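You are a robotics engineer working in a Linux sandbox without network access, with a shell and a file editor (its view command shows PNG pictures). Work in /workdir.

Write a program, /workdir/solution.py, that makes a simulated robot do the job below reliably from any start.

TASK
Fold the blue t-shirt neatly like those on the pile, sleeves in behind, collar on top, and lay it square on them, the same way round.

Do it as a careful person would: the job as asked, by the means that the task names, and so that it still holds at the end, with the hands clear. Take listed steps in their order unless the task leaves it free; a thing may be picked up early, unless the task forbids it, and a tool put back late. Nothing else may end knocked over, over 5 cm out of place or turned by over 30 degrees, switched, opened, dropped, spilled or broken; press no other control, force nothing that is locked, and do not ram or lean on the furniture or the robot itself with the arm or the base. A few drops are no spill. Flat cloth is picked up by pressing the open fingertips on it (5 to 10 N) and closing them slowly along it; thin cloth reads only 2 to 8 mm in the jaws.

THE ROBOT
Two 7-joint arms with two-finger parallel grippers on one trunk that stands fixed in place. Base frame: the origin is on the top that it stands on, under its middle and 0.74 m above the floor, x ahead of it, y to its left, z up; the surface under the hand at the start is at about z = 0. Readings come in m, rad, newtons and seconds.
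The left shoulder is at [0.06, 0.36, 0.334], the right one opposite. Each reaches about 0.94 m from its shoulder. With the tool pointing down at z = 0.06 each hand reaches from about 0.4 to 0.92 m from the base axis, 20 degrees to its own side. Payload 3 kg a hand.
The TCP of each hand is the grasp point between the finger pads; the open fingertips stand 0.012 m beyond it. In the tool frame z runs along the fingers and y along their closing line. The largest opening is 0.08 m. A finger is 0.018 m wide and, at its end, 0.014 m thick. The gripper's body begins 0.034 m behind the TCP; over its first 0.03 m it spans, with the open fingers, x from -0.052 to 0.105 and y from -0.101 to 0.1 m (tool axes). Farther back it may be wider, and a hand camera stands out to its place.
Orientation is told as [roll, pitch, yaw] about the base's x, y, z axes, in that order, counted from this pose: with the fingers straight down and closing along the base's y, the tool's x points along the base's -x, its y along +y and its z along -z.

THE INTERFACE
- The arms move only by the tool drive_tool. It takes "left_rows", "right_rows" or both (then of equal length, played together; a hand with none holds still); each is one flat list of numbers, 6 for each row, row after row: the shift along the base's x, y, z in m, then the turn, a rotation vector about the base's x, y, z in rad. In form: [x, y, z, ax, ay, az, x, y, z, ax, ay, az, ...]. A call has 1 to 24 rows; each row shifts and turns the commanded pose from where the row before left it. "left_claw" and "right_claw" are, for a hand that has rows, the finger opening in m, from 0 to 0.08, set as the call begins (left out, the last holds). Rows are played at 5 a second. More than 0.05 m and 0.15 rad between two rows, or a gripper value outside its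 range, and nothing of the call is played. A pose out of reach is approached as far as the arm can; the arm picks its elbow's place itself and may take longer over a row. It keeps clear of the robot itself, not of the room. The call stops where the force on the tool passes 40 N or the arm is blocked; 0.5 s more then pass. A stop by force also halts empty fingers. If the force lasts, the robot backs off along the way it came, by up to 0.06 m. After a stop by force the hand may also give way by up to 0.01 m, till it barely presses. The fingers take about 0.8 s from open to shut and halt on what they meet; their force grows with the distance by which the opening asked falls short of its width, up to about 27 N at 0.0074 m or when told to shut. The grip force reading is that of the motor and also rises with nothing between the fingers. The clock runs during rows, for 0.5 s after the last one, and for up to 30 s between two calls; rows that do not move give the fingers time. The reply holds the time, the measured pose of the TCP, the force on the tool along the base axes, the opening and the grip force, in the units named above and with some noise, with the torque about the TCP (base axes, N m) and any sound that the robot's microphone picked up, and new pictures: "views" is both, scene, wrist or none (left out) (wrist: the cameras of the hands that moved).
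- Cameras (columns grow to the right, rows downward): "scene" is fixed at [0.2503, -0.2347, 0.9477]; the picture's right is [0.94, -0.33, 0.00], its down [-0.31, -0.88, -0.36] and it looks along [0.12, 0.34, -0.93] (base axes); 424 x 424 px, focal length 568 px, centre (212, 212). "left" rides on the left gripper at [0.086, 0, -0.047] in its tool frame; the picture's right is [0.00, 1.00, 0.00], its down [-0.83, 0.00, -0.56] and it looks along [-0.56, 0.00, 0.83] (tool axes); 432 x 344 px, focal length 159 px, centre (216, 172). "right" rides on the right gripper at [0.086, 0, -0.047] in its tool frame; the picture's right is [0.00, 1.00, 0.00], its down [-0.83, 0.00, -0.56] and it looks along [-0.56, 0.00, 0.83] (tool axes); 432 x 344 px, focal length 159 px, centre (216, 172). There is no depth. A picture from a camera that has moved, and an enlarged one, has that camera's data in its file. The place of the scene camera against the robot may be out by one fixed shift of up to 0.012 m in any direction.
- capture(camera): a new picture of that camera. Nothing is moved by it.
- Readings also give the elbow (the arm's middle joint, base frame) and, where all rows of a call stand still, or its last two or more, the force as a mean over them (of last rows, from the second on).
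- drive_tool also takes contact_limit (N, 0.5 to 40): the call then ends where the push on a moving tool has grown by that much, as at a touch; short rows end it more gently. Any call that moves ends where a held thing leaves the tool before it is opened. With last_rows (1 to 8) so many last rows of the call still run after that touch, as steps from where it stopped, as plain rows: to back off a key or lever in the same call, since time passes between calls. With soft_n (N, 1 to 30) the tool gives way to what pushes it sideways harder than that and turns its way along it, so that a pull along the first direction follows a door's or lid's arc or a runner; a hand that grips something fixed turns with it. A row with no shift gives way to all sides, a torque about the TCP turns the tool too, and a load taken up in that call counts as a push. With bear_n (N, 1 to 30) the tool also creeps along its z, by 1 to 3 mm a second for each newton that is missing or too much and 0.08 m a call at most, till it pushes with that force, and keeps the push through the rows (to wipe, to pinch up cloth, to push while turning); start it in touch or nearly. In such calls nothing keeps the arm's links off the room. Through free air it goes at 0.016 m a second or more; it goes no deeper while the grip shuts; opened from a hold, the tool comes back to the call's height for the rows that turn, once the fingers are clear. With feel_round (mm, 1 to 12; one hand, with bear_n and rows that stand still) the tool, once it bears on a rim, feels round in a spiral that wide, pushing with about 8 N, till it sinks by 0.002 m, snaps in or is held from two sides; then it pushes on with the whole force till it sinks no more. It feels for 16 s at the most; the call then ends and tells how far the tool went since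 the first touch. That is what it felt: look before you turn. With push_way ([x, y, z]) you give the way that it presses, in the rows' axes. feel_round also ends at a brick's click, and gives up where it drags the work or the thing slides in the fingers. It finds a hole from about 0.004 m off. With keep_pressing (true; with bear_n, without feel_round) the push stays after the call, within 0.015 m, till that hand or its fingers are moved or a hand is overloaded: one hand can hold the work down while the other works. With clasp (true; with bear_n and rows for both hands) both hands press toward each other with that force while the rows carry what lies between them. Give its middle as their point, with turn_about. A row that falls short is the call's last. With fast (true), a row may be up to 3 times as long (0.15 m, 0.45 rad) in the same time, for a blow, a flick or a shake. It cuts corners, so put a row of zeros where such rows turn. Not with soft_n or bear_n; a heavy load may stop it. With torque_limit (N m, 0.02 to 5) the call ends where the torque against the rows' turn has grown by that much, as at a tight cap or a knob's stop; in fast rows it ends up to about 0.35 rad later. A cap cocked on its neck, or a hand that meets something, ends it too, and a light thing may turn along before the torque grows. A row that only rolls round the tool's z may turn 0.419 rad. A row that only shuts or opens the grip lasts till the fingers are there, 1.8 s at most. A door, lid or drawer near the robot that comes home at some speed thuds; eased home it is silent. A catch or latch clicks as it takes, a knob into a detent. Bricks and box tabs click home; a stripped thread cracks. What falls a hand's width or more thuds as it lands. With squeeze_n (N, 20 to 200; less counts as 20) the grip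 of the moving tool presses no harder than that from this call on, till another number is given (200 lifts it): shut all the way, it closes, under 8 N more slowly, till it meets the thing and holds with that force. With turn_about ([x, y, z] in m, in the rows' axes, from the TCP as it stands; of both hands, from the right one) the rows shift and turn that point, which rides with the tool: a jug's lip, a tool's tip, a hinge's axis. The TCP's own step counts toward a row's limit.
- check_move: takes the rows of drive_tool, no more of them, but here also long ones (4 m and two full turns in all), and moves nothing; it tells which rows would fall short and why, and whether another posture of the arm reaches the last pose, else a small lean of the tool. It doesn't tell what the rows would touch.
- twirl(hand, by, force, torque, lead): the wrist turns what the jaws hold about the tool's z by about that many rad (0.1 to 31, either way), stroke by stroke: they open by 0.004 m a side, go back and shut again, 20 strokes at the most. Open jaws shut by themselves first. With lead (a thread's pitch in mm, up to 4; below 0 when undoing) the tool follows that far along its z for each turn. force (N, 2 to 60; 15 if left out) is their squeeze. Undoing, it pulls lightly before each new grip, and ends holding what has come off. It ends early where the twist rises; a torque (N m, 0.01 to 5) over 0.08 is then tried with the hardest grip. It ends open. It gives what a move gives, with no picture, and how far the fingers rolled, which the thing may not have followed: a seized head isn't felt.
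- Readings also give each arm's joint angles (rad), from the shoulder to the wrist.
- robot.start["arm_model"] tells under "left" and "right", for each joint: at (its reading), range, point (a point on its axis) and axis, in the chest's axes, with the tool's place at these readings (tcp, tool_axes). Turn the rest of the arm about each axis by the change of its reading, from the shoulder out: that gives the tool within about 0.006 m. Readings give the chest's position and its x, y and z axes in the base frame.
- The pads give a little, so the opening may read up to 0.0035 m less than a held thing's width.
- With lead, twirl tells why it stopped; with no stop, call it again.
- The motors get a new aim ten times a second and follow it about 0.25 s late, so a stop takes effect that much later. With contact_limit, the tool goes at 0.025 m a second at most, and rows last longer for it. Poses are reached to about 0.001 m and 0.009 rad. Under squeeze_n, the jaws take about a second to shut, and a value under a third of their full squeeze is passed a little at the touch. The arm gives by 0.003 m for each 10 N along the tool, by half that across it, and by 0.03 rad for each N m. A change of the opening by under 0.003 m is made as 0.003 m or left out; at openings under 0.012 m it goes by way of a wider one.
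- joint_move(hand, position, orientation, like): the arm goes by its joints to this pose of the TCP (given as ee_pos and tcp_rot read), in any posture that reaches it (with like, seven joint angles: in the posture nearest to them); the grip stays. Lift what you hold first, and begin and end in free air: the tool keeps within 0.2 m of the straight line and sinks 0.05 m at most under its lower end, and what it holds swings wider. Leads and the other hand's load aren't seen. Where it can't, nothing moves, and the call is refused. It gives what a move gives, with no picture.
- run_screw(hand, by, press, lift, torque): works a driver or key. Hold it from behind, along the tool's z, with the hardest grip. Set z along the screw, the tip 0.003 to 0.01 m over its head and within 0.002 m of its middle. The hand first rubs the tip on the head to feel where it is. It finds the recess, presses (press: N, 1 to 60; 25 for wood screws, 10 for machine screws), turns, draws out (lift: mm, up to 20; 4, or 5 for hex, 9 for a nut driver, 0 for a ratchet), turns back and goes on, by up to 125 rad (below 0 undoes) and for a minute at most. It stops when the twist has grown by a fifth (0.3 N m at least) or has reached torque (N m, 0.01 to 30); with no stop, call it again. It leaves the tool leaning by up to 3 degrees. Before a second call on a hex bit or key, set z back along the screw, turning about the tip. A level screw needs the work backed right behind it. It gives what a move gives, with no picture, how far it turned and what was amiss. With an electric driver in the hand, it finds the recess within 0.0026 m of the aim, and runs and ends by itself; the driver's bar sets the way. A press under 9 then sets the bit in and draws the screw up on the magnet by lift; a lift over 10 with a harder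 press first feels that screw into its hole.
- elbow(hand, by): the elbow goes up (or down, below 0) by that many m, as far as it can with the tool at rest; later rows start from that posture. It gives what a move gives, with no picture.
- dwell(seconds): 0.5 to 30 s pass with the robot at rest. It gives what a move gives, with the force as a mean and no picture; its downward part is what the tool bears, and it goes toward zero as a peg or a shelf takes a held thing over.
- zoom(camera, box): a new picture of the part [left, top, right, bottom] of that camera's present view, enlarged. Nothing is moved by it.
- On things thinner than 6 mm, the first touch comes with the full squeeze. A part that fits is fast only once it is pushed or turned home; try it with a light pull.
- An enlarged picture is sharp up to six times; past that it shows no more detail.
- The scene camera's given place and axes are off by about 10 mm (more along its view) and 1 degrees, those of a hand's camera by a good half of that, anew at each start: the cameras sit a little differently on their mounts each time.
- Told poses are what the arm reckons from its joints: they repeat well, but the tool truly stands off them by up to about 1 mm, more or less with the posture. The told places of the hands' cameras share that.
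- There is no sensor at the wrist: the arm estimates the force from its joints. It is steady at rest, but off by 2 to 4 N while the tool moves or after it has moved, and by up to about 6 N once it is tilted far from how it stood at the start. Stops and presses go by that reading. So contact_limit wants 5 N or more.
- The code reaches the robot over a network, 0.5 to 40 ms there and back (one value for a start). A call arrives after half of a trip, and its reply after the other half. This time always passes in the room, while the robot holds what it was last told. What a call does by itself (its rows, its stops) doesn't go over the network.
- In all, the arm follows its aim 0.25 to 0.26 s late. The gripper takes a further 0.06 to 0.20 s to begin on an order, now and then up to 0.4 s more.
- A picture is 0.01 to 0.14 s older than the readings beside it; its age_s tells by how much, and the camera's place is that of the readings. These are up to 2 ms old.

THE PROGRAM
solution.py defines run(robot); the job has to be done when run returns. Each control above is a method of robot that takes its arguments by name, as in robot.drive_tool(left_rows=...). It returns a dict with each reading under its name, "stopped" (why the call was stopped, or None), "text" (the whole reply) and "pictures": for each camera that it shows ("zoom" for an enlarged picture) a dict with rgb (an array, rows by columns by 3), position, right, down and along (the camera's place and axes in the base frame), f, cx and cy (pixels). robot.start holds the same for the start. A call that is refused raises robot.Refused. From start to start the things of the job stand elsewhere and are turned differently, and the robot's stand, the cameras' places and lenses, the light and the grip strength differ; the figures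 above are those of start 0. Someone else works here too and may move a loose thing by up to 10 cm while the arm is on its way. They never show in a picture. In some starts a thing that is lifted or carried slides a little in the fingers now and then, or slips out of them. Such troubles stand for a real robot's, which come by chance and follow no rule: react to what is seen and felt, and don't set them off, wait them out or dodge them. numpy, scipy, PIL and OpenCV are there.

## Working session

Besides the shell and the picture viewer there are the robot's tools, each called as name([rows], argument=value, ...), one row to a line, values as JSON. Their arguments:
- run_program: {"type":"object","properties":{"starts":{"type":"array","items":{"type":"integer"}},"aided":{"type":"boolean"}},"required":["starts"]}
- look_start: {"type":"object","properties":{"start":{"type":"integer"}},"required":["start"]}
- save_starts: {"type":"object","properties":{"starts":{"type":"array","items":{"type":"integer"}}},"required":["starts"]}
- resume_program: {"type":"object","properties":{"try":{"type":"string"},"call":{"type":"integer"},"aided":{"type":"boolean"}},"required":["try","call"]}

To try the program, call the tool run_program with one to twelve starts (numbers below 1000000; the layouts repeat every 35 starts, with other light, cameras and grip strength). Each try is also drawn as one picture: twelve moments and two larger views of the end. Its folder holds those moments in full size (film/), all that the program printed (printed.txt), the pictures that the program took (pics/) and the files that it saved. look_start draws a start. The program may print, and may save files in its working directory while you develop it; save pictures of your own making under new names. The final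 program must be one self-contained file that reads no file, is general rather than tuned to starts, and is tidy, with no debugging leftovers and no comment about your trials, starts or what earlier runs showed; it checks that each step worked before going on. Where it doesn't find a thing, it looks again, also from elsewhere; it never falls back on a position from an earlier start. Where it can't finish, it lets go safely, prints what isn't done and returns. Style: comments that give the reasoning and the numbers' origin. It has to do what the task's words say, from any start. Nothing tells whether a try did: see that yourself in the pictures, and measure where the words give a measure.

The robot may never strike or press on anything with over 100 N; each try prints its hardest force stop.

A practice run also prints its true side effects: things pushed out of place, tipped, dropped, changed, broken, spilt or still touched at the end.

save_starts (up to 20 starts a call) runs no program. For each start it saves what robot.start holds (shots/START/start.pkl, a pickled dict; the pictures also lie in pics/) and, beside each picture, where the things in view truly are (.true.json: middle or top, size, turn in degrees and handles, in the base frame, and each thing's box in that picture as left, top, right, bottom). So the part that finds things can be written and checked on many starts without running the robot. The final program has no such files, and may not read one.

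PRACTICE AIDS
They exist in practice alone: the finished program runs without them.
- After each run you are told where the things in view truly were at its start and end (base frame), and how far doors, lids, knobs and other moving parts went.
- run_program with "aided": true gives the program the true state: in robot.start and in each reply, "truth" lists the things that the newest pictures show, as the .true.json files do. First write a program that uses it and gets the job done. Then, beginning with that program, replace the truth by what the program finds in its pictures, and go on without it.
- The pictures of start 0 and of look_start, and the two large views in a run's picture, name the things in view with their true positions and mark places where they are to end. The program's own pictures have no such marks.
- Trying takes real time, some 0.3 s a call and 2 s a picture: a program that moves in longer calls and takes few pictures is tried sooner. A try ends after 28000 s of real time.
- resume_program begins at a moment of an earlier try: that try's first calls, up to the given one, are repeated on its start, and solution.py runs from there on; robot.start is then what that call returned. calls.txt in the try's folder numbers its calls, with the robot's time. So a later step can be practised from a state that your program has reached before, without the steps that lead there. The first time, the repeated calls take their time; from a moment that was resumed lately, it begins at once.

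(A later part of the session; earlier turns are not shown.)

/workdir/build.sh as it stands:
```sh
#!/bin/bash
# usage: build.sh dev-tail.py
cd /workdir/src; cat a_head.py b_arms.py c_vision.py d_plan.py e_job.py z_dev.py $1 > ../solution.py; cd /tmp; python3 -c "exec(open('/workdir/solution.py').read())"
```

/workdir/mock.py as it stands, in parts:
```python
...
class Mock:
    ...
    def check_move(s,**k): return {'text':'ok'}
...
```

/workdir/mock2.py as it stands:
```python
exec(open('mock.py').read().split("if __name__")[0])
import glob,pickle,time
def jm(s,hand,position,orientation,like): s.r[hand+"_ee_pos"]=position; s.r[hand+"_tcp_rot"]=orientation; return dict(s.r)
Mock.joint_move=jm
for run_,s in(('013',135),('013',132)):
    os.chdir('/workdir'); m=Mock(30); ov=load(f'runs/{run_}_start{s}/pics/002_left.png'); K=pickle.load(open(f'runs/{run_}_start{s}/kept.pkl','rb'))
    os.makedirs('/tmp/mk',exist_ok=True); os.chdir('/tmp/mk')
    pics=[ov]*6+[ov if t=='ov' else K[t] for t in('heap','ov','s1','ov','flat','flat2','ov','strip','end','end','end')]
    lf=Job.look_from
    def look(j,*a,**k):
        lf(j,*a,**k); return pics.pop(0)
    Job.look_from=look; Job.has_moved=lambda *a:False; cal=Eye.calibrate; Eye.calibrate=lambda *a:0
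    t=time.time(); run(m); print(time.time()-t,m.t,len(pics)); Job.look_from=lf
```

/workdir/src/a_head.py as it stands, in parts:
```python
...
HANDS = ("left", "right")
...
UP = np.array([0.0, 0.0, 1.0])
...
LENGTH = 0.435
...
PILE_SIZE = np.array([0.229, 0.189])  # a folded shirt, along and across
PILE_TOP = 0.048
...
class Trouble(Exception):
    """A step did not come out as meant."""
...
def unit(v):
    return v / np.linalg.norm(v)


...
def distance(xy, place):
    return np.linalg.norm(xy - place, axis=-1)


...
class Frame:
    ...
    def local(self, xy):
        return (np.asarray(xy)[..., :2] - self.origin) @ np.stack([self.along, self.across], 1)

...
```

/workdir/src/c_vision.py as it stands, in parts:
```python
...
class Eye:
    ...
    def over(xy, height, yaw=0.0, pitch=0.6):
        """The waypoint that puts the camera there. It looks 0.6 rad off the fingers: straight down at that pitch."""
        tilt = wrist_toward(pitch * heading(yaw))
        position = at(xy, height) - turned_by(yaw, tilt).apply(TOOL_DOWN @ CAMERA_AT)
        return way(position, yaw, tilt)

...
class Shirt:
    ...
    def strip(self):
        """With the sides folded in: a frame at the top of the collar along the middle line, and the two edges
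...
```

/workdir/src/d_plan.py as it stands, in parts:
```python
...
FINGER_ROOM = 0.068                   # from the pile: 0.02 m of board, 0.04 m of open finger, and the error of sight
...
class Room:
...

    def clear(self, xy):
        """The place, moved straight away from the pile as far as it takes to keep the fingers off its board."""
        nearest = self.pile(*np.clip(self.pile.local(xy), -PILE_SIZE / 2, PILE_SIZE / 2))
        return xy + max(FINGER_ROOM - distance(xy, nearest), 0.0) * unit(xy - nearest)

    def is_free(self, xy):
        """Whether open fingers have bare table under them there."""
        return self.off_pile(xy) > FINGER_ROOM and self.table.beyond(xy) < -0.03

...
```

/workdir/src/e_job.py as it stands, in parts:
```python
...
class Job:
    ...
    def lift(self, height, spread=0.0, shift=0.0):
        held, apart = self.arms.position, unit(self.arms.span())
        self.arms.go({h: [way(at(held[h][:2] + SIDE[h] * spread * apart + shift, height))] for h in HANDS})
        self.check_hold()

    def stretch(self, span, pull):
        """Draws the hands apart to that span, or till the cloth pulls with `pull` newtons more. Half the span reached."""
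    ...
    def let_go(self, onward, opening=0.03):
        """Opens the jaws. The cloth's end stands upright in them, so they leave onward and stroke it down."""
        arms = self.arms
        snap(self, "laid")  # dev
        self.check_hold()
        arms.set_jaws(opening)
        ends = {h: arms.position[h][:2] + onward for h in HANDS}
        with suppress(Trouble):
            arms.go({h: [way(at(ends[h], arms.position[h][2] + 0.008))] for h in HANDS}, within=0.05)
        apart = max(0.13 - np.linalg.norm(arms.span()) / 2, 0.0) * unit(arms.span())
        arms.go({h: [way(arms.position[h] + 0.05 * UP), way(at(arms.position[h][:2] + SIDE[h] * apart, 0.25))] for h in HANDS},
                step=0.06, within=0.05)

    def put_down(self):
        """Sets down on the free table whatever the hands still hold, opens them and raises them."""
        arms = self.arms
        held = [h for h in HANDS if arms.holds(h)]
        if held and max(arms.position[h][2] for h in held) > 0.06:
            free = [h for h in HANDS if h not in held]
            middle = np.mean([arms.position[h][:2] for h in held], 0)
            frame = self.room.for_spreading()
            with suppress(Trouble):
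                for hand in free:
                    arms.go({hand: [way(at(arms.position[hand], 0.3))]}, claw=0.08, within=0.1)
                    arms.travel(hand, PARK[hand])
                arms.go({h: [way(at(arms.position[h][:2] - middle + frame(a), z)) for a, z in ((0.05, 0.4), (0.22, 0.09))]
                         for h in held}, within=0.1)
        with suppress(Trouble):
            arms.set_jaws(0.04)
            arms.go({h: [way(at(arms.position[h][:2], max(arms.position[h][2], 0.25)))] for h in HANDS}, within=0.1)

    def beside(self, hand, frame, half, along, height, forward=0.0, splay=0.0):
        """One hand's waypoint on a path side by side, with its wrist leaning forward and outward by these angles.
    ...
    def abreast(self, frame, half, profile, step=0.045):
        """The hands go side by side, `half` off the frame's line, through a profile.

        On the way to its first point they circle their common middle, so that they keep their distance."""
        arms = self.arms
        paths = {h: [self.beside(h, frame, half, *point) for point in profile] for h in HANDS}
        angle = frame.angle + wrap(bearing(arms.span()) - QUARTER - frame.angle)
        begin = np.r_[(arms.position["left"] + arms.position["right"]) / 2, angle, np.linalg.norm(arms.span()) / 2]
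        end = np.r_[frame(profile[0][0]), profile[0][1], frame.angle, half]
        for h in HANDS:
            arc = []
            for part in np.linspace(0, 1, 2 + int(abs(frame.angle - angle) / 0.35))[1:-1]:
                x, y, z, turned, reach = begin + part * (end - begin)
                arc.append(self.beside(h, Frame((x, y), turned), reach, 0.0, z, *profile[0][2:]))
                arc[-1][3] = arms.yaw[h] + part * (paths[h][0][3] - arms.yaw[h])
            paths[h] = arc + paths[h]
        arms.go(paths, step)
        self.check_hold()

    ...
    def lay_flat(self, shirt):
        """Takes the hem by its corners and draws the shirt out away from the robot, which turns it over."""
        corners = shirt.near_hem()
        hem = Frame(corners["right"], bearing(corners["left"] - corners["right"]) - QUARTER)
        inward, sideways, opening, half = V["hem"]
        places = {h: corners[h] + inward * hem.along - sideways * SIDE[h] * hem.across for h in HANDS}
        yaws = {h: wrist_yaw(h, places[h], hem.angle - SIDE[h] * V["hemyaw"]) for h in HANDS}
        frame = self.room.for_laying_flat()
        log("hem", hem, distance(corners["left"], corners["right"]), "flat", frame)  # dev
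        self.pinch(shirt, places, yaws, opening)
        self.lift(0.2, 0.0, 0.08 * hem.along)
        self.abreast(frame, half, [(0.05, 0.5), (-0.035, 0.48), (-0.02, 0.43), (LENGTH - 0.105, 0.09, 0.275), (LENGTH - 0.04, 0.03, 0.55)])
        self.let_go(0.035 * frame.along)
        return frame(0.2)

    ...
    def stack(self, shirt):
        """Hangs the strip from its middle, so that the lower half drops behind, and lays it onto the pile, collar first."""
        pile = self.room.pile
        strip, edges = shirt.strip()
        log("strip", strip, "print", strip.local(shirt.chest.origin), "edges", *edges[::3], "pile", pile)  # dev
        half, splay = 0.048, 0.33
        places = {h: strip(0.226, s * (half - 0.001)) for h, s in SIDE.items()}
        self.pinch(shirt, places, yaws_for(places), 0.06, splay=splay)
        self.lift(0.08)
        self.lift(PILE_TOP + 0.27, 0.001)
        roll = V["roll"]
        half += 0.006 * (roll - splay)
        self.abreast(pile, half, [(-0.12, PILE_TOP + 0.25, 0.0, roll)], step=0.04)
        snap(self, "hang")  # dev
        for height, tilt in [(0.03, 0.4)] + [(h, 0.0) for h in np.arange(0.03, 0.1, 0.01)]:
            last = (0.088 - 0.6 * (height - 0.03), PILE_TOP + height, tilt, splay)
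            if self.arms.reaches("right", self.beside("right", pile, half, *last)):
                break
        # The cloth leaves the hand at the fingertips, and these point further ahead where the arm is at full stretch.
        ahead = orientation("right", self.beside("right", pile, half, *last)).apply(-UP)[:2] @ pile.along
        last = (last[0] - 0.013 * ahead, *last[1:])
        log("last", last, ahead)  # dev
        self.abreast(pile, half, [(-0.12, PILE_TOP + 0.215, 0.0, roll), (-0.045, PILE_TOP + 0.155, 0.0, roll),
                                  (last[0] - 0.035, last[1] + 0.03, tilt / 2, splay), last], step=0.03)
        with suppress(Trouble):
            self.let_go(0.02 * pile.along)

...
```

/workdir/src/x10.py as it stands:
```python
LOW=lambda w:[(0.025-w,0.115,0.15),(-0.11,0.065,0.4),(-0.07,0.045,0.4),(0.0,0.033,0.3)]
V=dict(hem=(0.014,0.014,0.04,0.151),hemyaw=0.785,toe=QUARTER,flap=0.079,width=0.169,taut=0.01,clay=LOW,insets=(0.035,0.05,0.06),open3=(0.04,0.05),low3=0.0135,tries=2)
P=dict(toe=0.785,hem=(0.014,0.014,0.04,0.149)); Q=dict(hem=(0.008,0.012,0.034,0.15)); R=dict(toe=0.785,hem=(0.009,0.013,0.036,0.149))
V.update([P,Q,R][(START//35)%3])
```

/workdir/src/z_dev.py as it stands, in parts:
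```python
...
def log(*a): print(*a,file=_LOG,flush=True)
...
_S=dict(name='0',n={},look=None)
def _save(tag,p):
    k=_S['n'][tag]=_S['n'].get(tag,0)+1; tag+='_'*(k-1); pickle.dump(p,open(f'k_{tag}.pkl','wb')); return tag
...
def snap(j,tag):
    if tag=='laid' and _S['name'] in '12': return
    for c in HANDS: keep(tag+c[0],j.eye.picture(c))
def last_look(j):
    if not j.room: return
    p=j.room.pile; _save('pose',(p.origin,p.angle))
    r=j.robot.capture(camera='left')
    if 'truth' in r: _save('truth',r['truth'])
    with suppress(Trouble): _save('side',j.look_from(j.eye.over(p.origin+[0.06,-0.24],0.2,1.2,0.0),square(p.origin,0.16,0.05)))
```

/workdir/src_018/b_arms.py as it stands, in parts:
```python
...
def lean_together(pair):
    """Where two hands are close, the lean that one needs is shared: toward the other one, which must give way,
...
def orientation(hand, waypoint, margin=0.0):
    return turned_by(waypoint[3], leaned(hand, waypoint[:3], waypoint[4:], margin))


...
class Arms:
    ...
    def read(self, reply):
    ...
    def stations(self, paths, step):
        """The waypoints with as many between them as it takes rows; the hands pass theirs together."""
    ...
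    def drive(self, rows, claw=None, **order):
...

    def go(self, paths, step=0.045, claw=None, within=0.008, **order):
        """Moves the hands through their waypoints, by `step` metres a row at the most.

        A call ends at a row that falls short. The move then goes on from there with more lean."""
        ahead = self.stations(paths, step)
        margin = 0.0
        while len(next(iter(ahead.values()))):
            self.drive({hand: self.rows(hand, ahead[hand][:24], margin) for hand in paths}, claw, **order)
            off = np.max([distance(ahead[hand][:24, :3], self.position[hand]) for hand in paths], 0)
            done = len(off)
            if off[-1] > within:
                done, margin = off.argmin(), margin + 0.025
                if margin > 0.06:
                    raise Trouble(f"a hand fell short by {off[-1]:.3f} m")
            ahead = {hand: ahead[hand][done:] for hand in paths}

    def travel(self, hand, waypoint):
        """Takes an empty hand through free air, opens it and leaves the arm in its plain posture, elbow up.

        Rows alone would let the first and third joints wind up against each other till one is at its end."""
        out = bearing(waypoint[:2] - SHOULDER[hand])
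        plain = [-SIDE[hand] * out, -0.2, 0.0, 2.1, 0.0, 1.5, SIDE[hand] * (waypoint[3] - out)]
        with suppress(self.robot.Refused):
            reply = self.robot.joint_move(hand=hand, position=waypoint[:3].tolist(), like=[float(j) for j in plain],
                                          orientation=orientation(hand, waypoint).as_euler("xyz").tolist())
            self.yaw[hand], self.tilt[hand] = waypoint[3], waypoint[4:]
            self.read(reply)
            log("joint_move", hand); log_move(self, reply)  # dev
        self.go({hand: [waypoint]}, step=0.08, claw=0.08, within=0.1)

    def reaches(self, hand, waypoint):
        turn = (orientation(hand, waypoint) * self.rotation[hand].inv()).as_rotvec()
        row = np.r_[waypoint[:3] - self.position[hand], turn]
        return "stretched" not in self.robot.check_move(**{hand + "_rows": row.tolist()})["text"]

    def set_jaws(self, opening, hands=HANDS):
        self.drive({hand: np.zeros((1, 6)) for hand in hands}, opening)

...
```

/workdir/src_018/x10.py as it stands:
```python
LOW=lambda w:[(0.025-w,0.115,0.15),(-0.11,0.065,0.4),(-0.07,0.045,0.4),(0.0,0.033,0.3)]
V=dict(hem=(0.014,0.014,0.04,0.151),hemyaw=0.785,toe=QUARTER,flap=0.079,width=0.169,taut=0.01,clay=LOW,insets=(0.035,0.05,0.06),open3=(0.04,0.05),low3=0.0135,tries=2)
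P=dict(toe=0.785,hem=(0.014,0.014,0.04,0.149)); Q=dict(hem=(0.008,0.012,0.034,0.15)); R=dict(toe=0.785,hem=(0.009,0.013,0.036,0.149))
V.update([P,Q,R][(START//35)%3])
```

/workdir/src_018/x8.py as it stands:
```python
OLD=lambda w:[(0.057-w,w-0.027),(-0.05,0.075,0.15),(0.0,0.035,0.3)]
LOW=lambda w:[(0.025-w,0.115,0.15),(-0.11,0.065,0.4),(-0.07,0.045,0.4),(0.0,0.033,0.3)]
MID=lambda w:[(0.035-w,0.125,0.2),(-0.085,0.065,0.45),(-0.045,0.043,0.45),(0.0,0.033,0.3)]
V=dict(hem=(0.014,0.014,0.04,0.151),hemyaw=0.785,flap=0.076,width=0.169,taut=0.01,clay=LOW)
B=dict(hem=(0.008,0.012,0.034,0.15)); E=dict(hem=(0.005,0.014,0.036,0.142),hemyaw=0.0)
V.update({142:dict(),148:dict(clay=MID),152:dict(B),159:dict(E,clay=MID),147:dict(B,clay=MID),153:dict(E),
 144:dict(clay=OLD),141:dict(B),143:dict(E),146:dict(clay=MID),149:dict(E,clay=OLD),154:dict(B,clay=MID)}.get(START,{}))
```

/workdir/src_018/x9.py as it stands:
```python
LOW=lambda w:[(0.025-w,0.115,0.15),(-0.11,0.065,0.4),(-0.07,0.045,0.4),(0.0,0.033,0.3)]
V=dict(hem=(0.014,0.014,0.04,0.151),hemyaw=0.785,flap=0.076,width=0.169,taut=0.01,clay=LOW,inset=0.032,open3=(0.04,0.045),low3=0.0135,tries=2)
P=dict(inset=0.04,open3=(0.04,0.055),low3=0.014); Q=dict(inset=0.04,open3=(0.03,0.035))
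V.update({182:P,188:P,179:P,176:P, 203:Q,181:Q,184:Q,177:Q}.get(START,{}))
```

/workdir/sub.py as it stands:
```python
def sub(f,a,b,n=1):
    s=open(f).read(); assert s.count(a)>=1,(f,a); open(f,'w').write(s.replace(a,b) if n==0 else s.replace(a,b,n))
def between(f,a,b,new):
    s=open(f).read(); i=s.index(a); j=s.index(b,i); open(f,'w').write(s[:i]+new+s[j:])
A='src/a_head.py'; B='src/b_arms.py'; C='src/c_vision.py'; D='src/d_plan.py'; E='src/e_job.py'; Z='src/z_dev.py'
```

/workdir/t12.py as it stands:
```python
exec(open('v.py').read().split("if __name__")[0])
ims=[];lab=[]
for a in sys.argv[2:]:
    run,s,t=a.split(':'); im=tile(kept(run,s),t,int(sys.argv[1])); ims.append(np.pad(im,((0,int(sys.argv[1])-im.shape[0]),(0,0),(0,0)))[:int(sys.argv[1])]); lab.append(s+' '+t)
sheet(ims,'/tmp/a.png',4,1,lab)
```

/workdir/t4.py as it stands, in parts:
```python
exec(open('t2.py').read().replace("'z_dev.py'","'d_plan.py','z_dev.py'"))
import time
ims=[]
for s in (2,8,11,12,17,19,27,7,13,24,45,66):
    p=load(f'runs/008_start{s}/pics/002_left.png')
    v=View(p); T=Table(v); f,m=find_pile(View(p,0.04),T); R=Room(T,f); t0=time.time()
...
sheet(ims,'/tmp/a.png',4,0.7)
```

View /tmp/a.png

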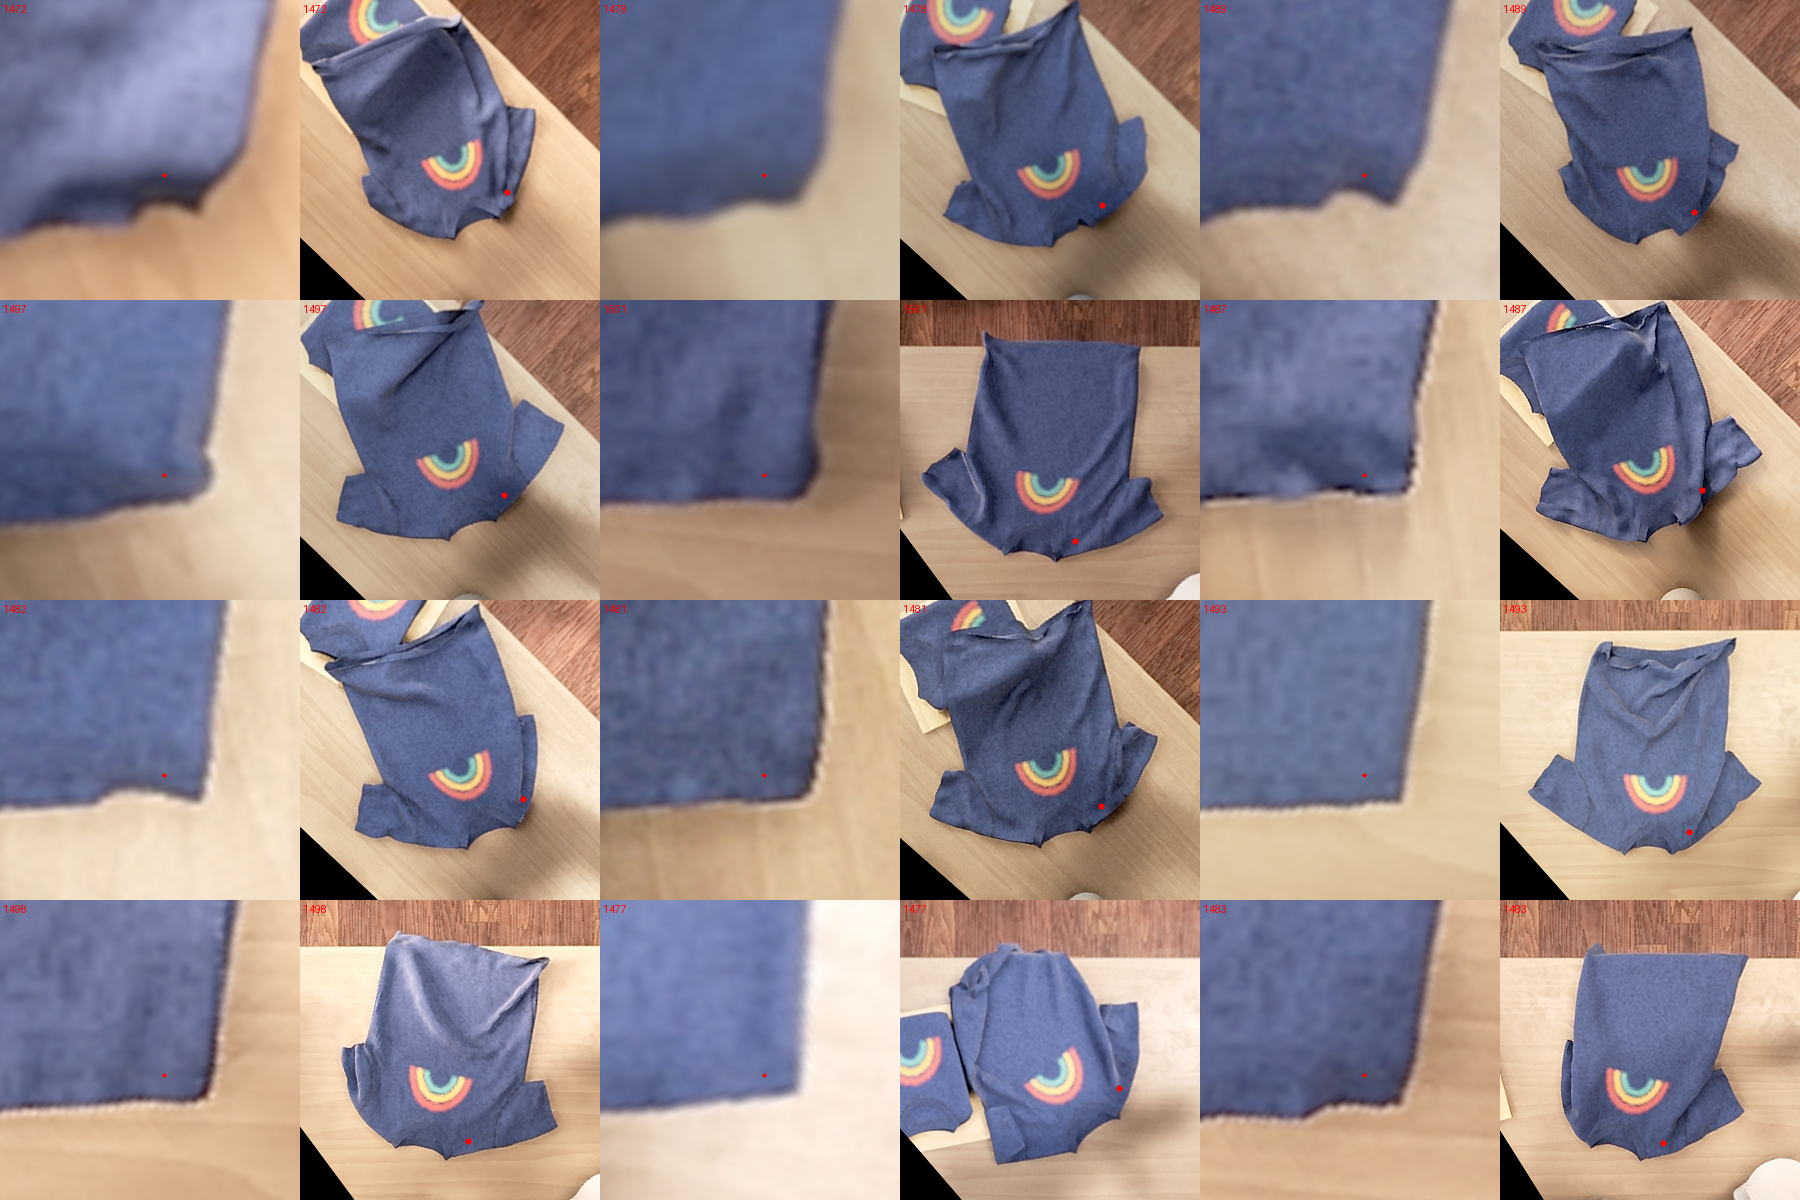

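```bash
cd /workdir; grep -n "hem" src/x6.py src/x7.py src/x8.py src/x9.py src/x10.py | cut -c1-260; cat > t29.py <<'EOF'
import re,glob,sys,numpy as np
for run in sys.argv[1].split(','):
  for d in sorted(glob.glob(f'runs/{run}_start*')):
    L=open(d+'/log.txt').read().split('STAGE lay_flat')[1].split('joint_move')[0].strip().split('\n')
    hem=L[0].split('deg')[1].split()[0][:5]; R=[]
    for l in L[1:]:
        m=re.findall(r'\| . \[([^\]]*)\] y\S+ F\[([^\]]*)\] o(\S+)',l)
        if len(m)==2:
            p=[np.array(x[0].split(),float) for x in m]; F=[np.array(x[1].split(),float) for x in m]; u=(p[0]-p[1]); u/=np.linalg.norm(u)
            R.append((round((F[1]-F[0])@u/2,1),float(m[0][2]),float(m[1][2]),p[0][2],p[1][2]))
    k=max(i for i,r in enumerate(R) if r[1]<10)
    print(d.split('start')[1],int(d.split('start')[1])%35,hem,'pull',R[k][0],'after',R[k+1][0],'open',R[k][1:3],'z',R[k][3:])
EOF
python3 t29.py 018,019
```

```text
src/x6.py:2:V=dict(yaw1=(0.85,0.0),hem=A,tilt1=0.55,wipe=0.035,flap=0.076,inset=0.025,op2=0.03,widths=(0.163,0.176),z2=0.035,tilt2=0.3,
src/x6.py:4:V.update({107:dict(hem=A),112:dict(hem=A,opD=0.068,endD=0.086),120:dict(hem=A,opD=0.053,endD=0.093),132:dict(hem=B),118:dict(hem=B,tiltD=0.55),124:dict(hem=C),133:dict(hem=C,tiltD=0.25),
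src/x6.py:5: 110:dict(hem=C,opD=0.068,endD=0.086,tiltD=0.55),117:dict(hem=D,opD=0.053,endD=0.093),109:dict(hem=D),135:dict(hem=E,halfD=0.052),138:dict(hem=F,halfD=0.052)}.get(START,{}))
src/x8.py:4:V=dict(hem=(0.014,0.014,0.04,0.151),hemyaw=0.785,flap=0.076,width=0.169,taut=0.01,clay=LOW)
src/x8.py:5:B=dict(hem=(0.008,0.012,0.034,0.15)); E=dict(hem=(0.005,0.014,0.036,0.142),hemyaw=0.0)
src/x9.py:2:V=dict(hem=(0.014,0.014,0.04,0.151),hemyaw=0.785,flap=0.076,width=0.169,taut=0.01,clay=LOW,inset=0.032,open3=(0.04,0.045),low3=0.0135,tries=2)
src/x10.py:2:V=dict(hem=(0.014,0.014,0.04,0.151),hemyaw=0.785,toe=QUARTER,flap=0.079,width=0.169,taut=0.01,clay=LOW,insets=(0.035,0.05,0.06),open3=(0.04,0.05),low3=0.0135,tries=2)
src/x10.py:3:P=dict(toe=0.785,hem=(0.014,0.014,0.04,0.149)); Q=dict(hem=(0.008,0.012,0.034,0.15)); R=dict(toe=0.785,hem=(0.009,0.013,0.036,0.149))
1270 10 0.304 pull 1.0 after -0.7 open (2.2, 3.1) z (np.float64(0.036), np.float64(0.035))
1277 17 0.294 pull 2.5 after -1.5 open (2.1, 3.2) z (np.float64(0.073), np.float64(0.035))
1306 11 0.296 pull 3.3 after 0.1 open (2.2, 3.1) z (np.float64(0.073), np.float64(0.035))
1324 29 0.278 pull 1.8 after 0.1 open (2.0, 3.1) z (np.float64(0.035), np.float64(0.035))
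1333 3 0.303 pull 0.6 after 0.1 open (1.9, 3.0) z (np.float64(0.035), np.float64(0.035))
1357 27 0.298 pull 2.8 after 1.3 open (1.9, 4.4) z (np.float64(0.083), np.float64(0.032))
1373 8 0.306 pull 0.9 after -0.9 open (3.0, 3.7) z (np.float64(0.084), np.float64(0.033))
1385 20 0.303 pull 3.3 after 1.6 open (3.0, 3.3) z (np.float64(0.035), np.float64(0.035))
1414 14 0.308 pull 1.4 after 0.5 open (1.8, 4.2) z (np.float64(0.036), np.float64(0.035))
1421 21 0.301 pull 0.5 after 0.2 open (2.9, 3.7) z (np.float64(0.036), np.float64(0.036))
1435 0 0.309 pull 2.4 after -0.1 open (1.9, 4.1) z (np.float64(0.035), np.float64(0.034))
1459 24 0.304 pull 0.1 after -0.8 open (1.5, 3.7) z (np.float64(0.029), np.float64(0.034))
1472 2 0.289 pull 7.0 after 0.9 open (2.6, 3.2) z (np.float64(0.084), np.float64(0.036))
1477 7 0.312 pull 2.8 after 0.9 open (2.2, 3.2) z (np.float64(0.074), np.float64(0.03))
1478 8 0.294 pull 2.7 after -0.3 open (2.0, 5.0) z (np.float64(0.083), np.float64(0.033))
1481 11 0.302 pull 2.2 after 0.5 open (2.4, 3.2) z (np.float64(0.074), np.float64(0.035))
1482 12 0.302 pull 2.5 after -0.4 open (1.9, 3.6) z (np.float64(0.083), np.float64(0.031))
1483 13 0.300 pull 2.6 after 0.2 open (1.8, 3.7) z (np.float64(0.035), np.float64(0.035))
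1487 17 0.289 pull 3.0 after 0.4 open (1.9, 3.8) z (np.float64(0.073), np.float64(0.035))
1489 19 0.289 pull 6.0 after 1.2 open (2.2, 3.3) z (np.float64(0.083), np.float64(0.036))
1493 23 0.299 pull 2.5 after 0.9 open (1.2, 4.5) z (np.float64(0.036), np.float64(0.035))
1497 27 0.307 pull 2.9 after 0.8 open (2.6, 4.6) z (np.float64(0.082), np.float64(0.036))
1498 28 0.298 pull 0.7 after -0.4 open (2.3, 2.3) z (np.float64(0.036), np.float64(0.036))
1501 31 0.303 pull 2.6 after 1.4 open (1.9, 4.1) z (np.float64(0.036), np.float64(0.034))
```

```bash
cd /workdir; python3 t12.py 420 019:1472:3hangl 019:1472:3laidl 019:1472:3hangl_ 019:1472:3laidl_ 019:1472:3overl 019:1472:3overl_ 019:1472:3hangr_ 019:1472:3laidr_
```

```text
(no output)
```

View /tmp/a.png

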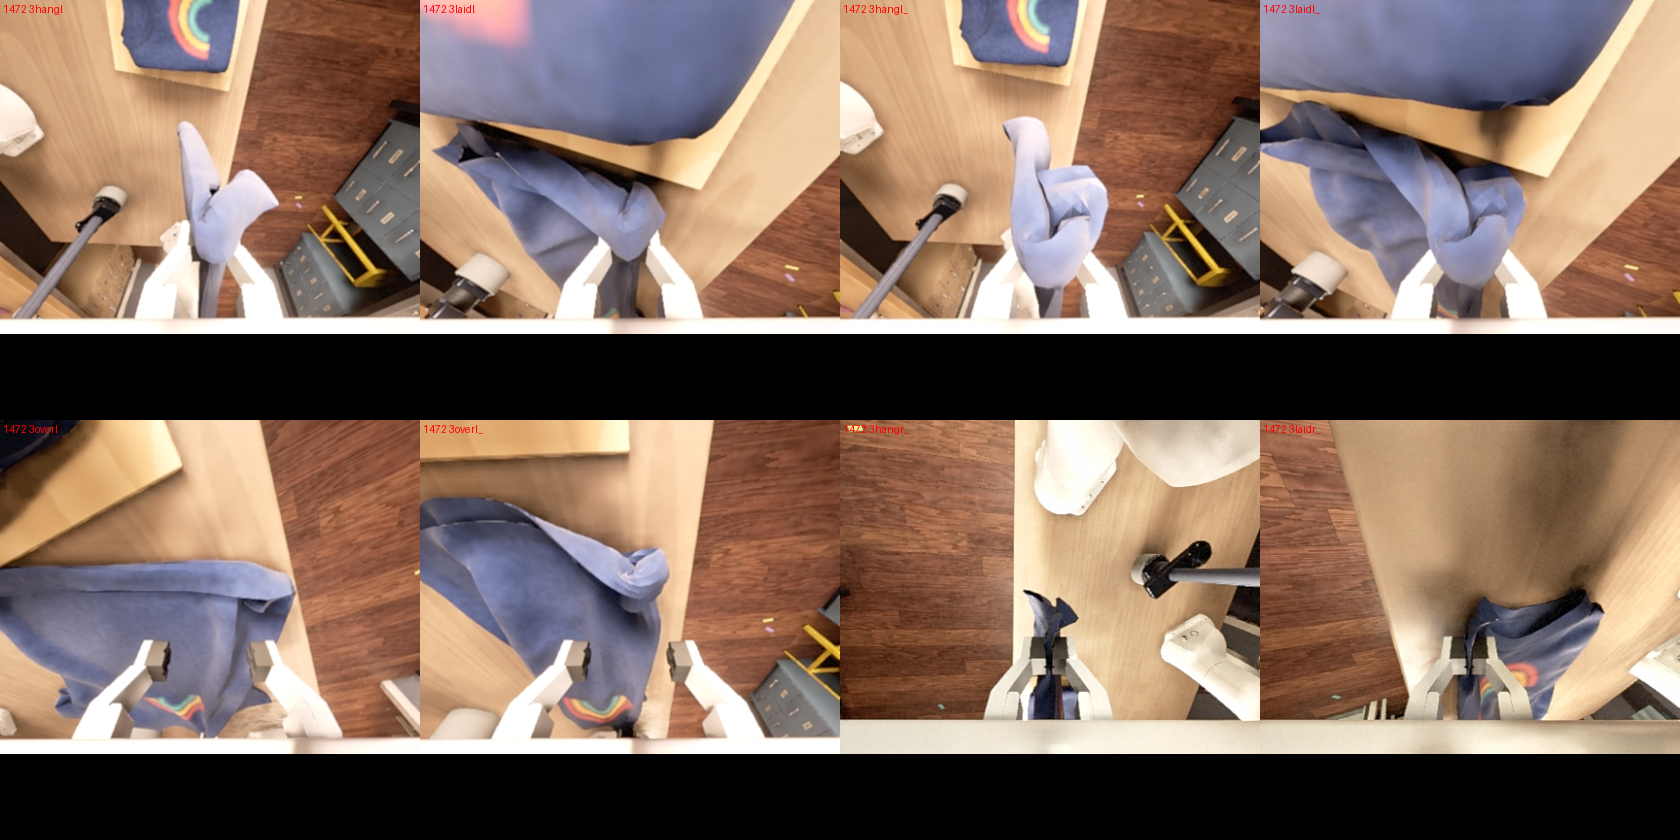

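```bash
cd /workdir; cat src/x8.py | cut -c1-300; python3 t29.py 014 2>&1 | cut -c1-70; python3 v.py 014 flat all 300 6
```

```text
OLD=lambda w:[(0.057-w,w-0.027),(-0.05,0.075,0.15),(0.0,0.035,0.3)]
LOW=lambda w:[(0.025-w,0.115,0.15),(-0.11,0.065,0.4),(-0.07,0.045,0.4),(0.0,0.033,0.3)]
MID=lambda w:[(0.035-w,0.125,0.2),(-0.085,0.065,0.45),(-0.045,0.043,0.45),(0.0,0.033,0.3)]
V=dict(hem=(0.014,0.014,0.04,0.151),hemyaw=0.785,flap=0.076,width=0.169,taut=0.01,clay=LOW)
B=dict(hem=(0.008,0.012,0.034,0.15)); E=dict(hem=(0.005,0.014,0.036,0.142),hemyaw=0.0)
V.update({142:dict(),148:dict(clay=MID),152:dict(B),159:dict(E,clay=MID),147:dict(B,clay=MID),153:dict(E),
 144:dict(clay=OLD),141:dict(B),143:dict(E),146:dict(clay=MID),149:dict(E,clay=OLD),154:dict(B,clay=MID)}.get(START,{}))
141 1 0.305 pull -0.2 after -0.4 open (5.0, 4.3) z (np.float64(0.078),
142 2 0.299 pull 2.5 after 0.9 open (3.4, 5.5) z (np.float64(0.029), n
143 3 0.300 pull 1.2 after 0.0 open (1.7, 1.9) z (np.float64(0.03), np
144 4 0.304 pull -0.4 after -1.4 open (7.1, 3.9) z (np.float64(0.118),
146 6 0.307 pull 0.5 after 0.5 open (2.3, 3.1) z (np.float64(0.03), np
147 7 0.310 pull 0.7 after 0.0 open (3.2, 3.8) z (np.float64(0.033), n
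148 8 0.293 pull 2.1 after 1.6 open (6.5, 5.0) z (np.float64(0.078), n
149 9 0.306 pull -0.6 after -0.3 open (0.0, 3.9) z (np.float64(0.151),
152 12 0.307 pull 1.8 after 1.0 open (6.8, 6.5) z (np.float64(0.078), 
153 13 0.305 pull 4.3 after -0.8 open (3.6, 2.4) z (np.float64(0.029),
154 14 0.313 pull 0.1 after -0.0 open (4.8, 3.5) z (np.float64(0.077),
159 19 0.299 pull 0.7 after -0.3 open (6.7, 7.0) z (np.float64(0.078),
```

View /tmp/a.png

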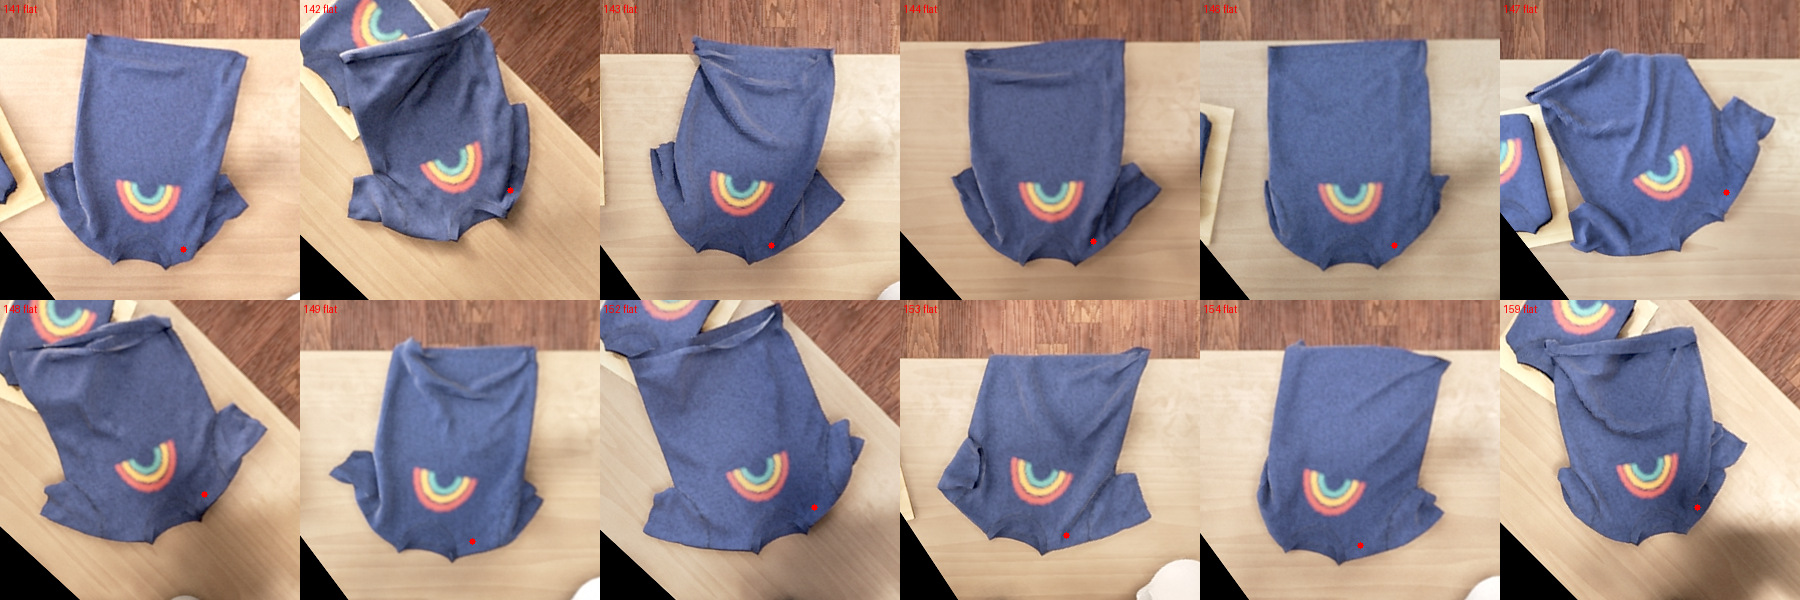

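```bash
cd /workdir; cat > e_tmp.py <<'EOF'
from sub import *
between(B,'    def go(self','    def travel(','''    def go(self, paths, step=0.045, claw=None, within=0.008, slack=0.0, **order):
        """Moves the hands through their waypoints, by `step` metres a row at the most.

        A call ends at a row that falls short. The move then goes on from there with more lean; where that
        does not help, a station that is missed by less than `slack` is passed over."""
        ahead = self.stations(paths, step)
        margin = 0.0
        while len(next(iter(ahead.values()))):
            self.drive({hand: self.rows(hand, ahead[hand][:24], margin) for hand in paths}, claw, **order)
            off = np.max([distance(ahead[hand][:24, :3], self.position[hand]) for hand in paths], 0)
            if off[-1] <= within:
                done = len(off)
            elif margin < 0.05:
                done, margin = off.argmin(), margin + 0.025
            elif off.min() < slack:
                done = off.argmin() + 1
            else:
                raise Trouble(f"a hand fell short by {off.min():.3f} m")
            ahead = {hand: ahead[hand][done:] for hand in paths}

''')
between(B,'    def reaches(','    def set_jaws(','''    def foresee(self, paths):
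        """What the robot says about going through these waypoints. Nothing moves."""
        rows = {}
        for hand, path in paths.items():
            shifts = np.diff([self.position[hand]] + [point[:3] for point in path], axis=0)
            rotations = [self.rotation[hand]] + [orientation(hand, point) for point in path]
            turns = [(after * before.inv()).as_rotvec() for before, after in zip(rotations, rotations[1:])]
            rows[hand + "_rows"] = np.c_[shifts, turns].ravel().tolist()
        return self.robot.check_move(**rows)["text"]

''')
sub(E,'''        arms.go(paths, step)
''','''        arms.go(paths, step, slack=0.04)
''')
between(E,'        roll = V["roll"]','        with suppress(Trouble):\n            self.let_go(0.02','''        self.abreast(pile, half, [(-0.12, PILE_TOP + 0.26, 0.0, splay)], step=0.04)
        half += 0.002
        for roll in (0.7, 0.52, splay):
            descent = [(along, PILE_TOP + height, 0.0, roll) for along, height in ((-0.12, 0.25), (-0.12, 0.215), (-0.045, 0.155))]
            pairs = [{h: self.beside(h, pile, half, *point) for h in HANDS} for point in descent]
            for pair in pairs:
                lean_together(pair)
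            text = self.arms.foresee({h: [pair[h] for pair in pairs] for h in HANDS})
            log("roll", roll, text[:200])  # dev
            if "would meet" not in text:
                break
        self.abreast(pile, half, descent[:1], step=0.03)
        snap(self, "hang")  # dev
        for height, tilt in [(0.03, 0.4)] + [(h, 0.0) for h in np.arange(0.03, 0.1, 0.01)]:
            last = (0.088 - 0.6 * (height - 0.03), PILE_TOP + height, tilt, splay)
            if "stretched" not in self.arms.foresee({"right": [self.beside("right", pile, half, *last)]}):
                break
        # The cloth leaves the hand at the fingertips, and these point further ahead where the arm is at full stretch.
        ahead = orientation("right", self.beside("right", pile, half, *last)).apply(-UP)[:2] @ pile.along
        last = (last[0] - 0.013 * ahead, *last[1:])
        log("last", last, ahead)  # dev
        self.abreast(pile, half, descent[1:] + [(last[0] - 0.035, last[1] + 0.03, tilt / 2, splay), last], step=0.03)
''')
sub(E,'for a, z in ((0.05, 0.4), (0.22, 0.09))]','for a, z in ((0.0, 0.4), (0.14, 0.07))]')
between(D,'    def clear(self','    def is_free','''    def clear(self, xy):
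        """The place, moved as far as it takes to keep the fingers on the table and off the pile's board."""
        xy = xy - max(xy @ self.table.out - self.table.far + 0.02, 0.0) * self.table.out
        nearest = self.pile(*np.clip(self.pile.local(xy), -PILE_SIZE / 2, PILE_SIZE / 2))
        return xy + max(FINGER_ROOM - distance(xy, nearest), 0.0) * unit(xy - nearest)

''')
between(E,'        self.lift(0.2, 0.0, 0.08 * hem.along)','        self.let_go(0.035 * frame.along)','''        for z, forward in V["lift"]:
            self.lift(z, 0.0, forward * hem.along)
        snap(self, "lift")  # dev
        s = V["splay2"]
        self.abreast(frame, half, [(0.05, 0.5, 0.0, s), (-0.035, 0.48, 0.0, s), (-0.02, 0.43, 0.0, s),
                                   (LENGTH - 0.105, 0.09, 0.275, s), (LENGTH - 0.04, 0.03, 0.55, s * V["endsplay"])])
''')
sub(E,'''        arms.set_jaws(opening)
        ends''','''        arms.set_jaws(opening)
        snap(self, "open")  # dev
        ends''')
sub(Z,"    if tag=='laid' and _S['name'] in '12': return\n","    if _S['name']+tag not in SNAPS: return\n")
EOF
python3 e_tmp.py; cat > src/x13.py <<'EOF'
LOW=lambda w:[(0.025-w,0.115,0.15),(-0.11,0.065,0.4),(-0.07,0.045,0.4),(0.0,0.033,0.3)]
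V=dict(hem=(0.007,0.012,0.033,0.152),hemyaw=0.785,flap=0.078,width=0.175,taut=0.01,clay=LOW,tries=2,lift=[(0.2,0.08)],splay2=0.0,endsplay=1.0)
SNAPS={'2lift','2laid','2open'}
V.update([{},dict(splay2=0.5,endsplay=0.6,hem=(0.007,0.012,0.033,0.152)),dict(hem=(0.002,0.011,0.031,0.152)),dict(lift=[(0.11,0.19)])][(START//35)%4])
def _stop(self,shirt): raise SystemError
_do=Job.do
def do(self):
    try: return _do(self)
    except SystemError: return ['stopped']
Job.do=do; _stop.__name__='fold_sides'; Job.fold_sides=_stop
def last_look(j):
    p=j.room.pile; _save('pose',(p.origin,p.angle))
EOF
./build.sh x13.py; cat > src/x12.py <<'EOF'
LOW=lambda w:[(0.025-w,0.115,0.15),(-0.11,0.065,0.4),(-0.07,0.045,0.4),(0.0,0.033,0.3)]
V=dict(hem=(0.007,0.012,0.033,0.152),hemyaw=0.785,flap=0.078,width=0.175,taut=0.01,clay=LOW,tries=2,lift=[(0.2,0.08)],splay2=0.0,endsplay=1.0)
SNAPS={'3hang','3laid','4hang','4laid'}
EOF
./build.sh x12.py; python3 mock2.py | grep -v "^\[" | cut -c1-200; ./build.sh x13.py; python3 -c "
for v in range(4):
    b=35*(44+v); print(v,(b//35)%4,[b+l for l in [(2,19,23),(2,19,10),(2,19,3),(2,19,0)][v]])"
```

```text
The shirt lies folded on the pile.
4.0552825927734375 86.90000000000006 1
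Not done: it sticks out over the pile by 0.033 m; it lies off the pile's middle; it lies askew
3.937448740005493 85.80000000000005 1
0 0 [1542, 1559, 1563]
1 1 [1577, 1594, 1585]
2 2 [1612, 1629, 1613]
3 3 [1647, 1664, 1645]
```

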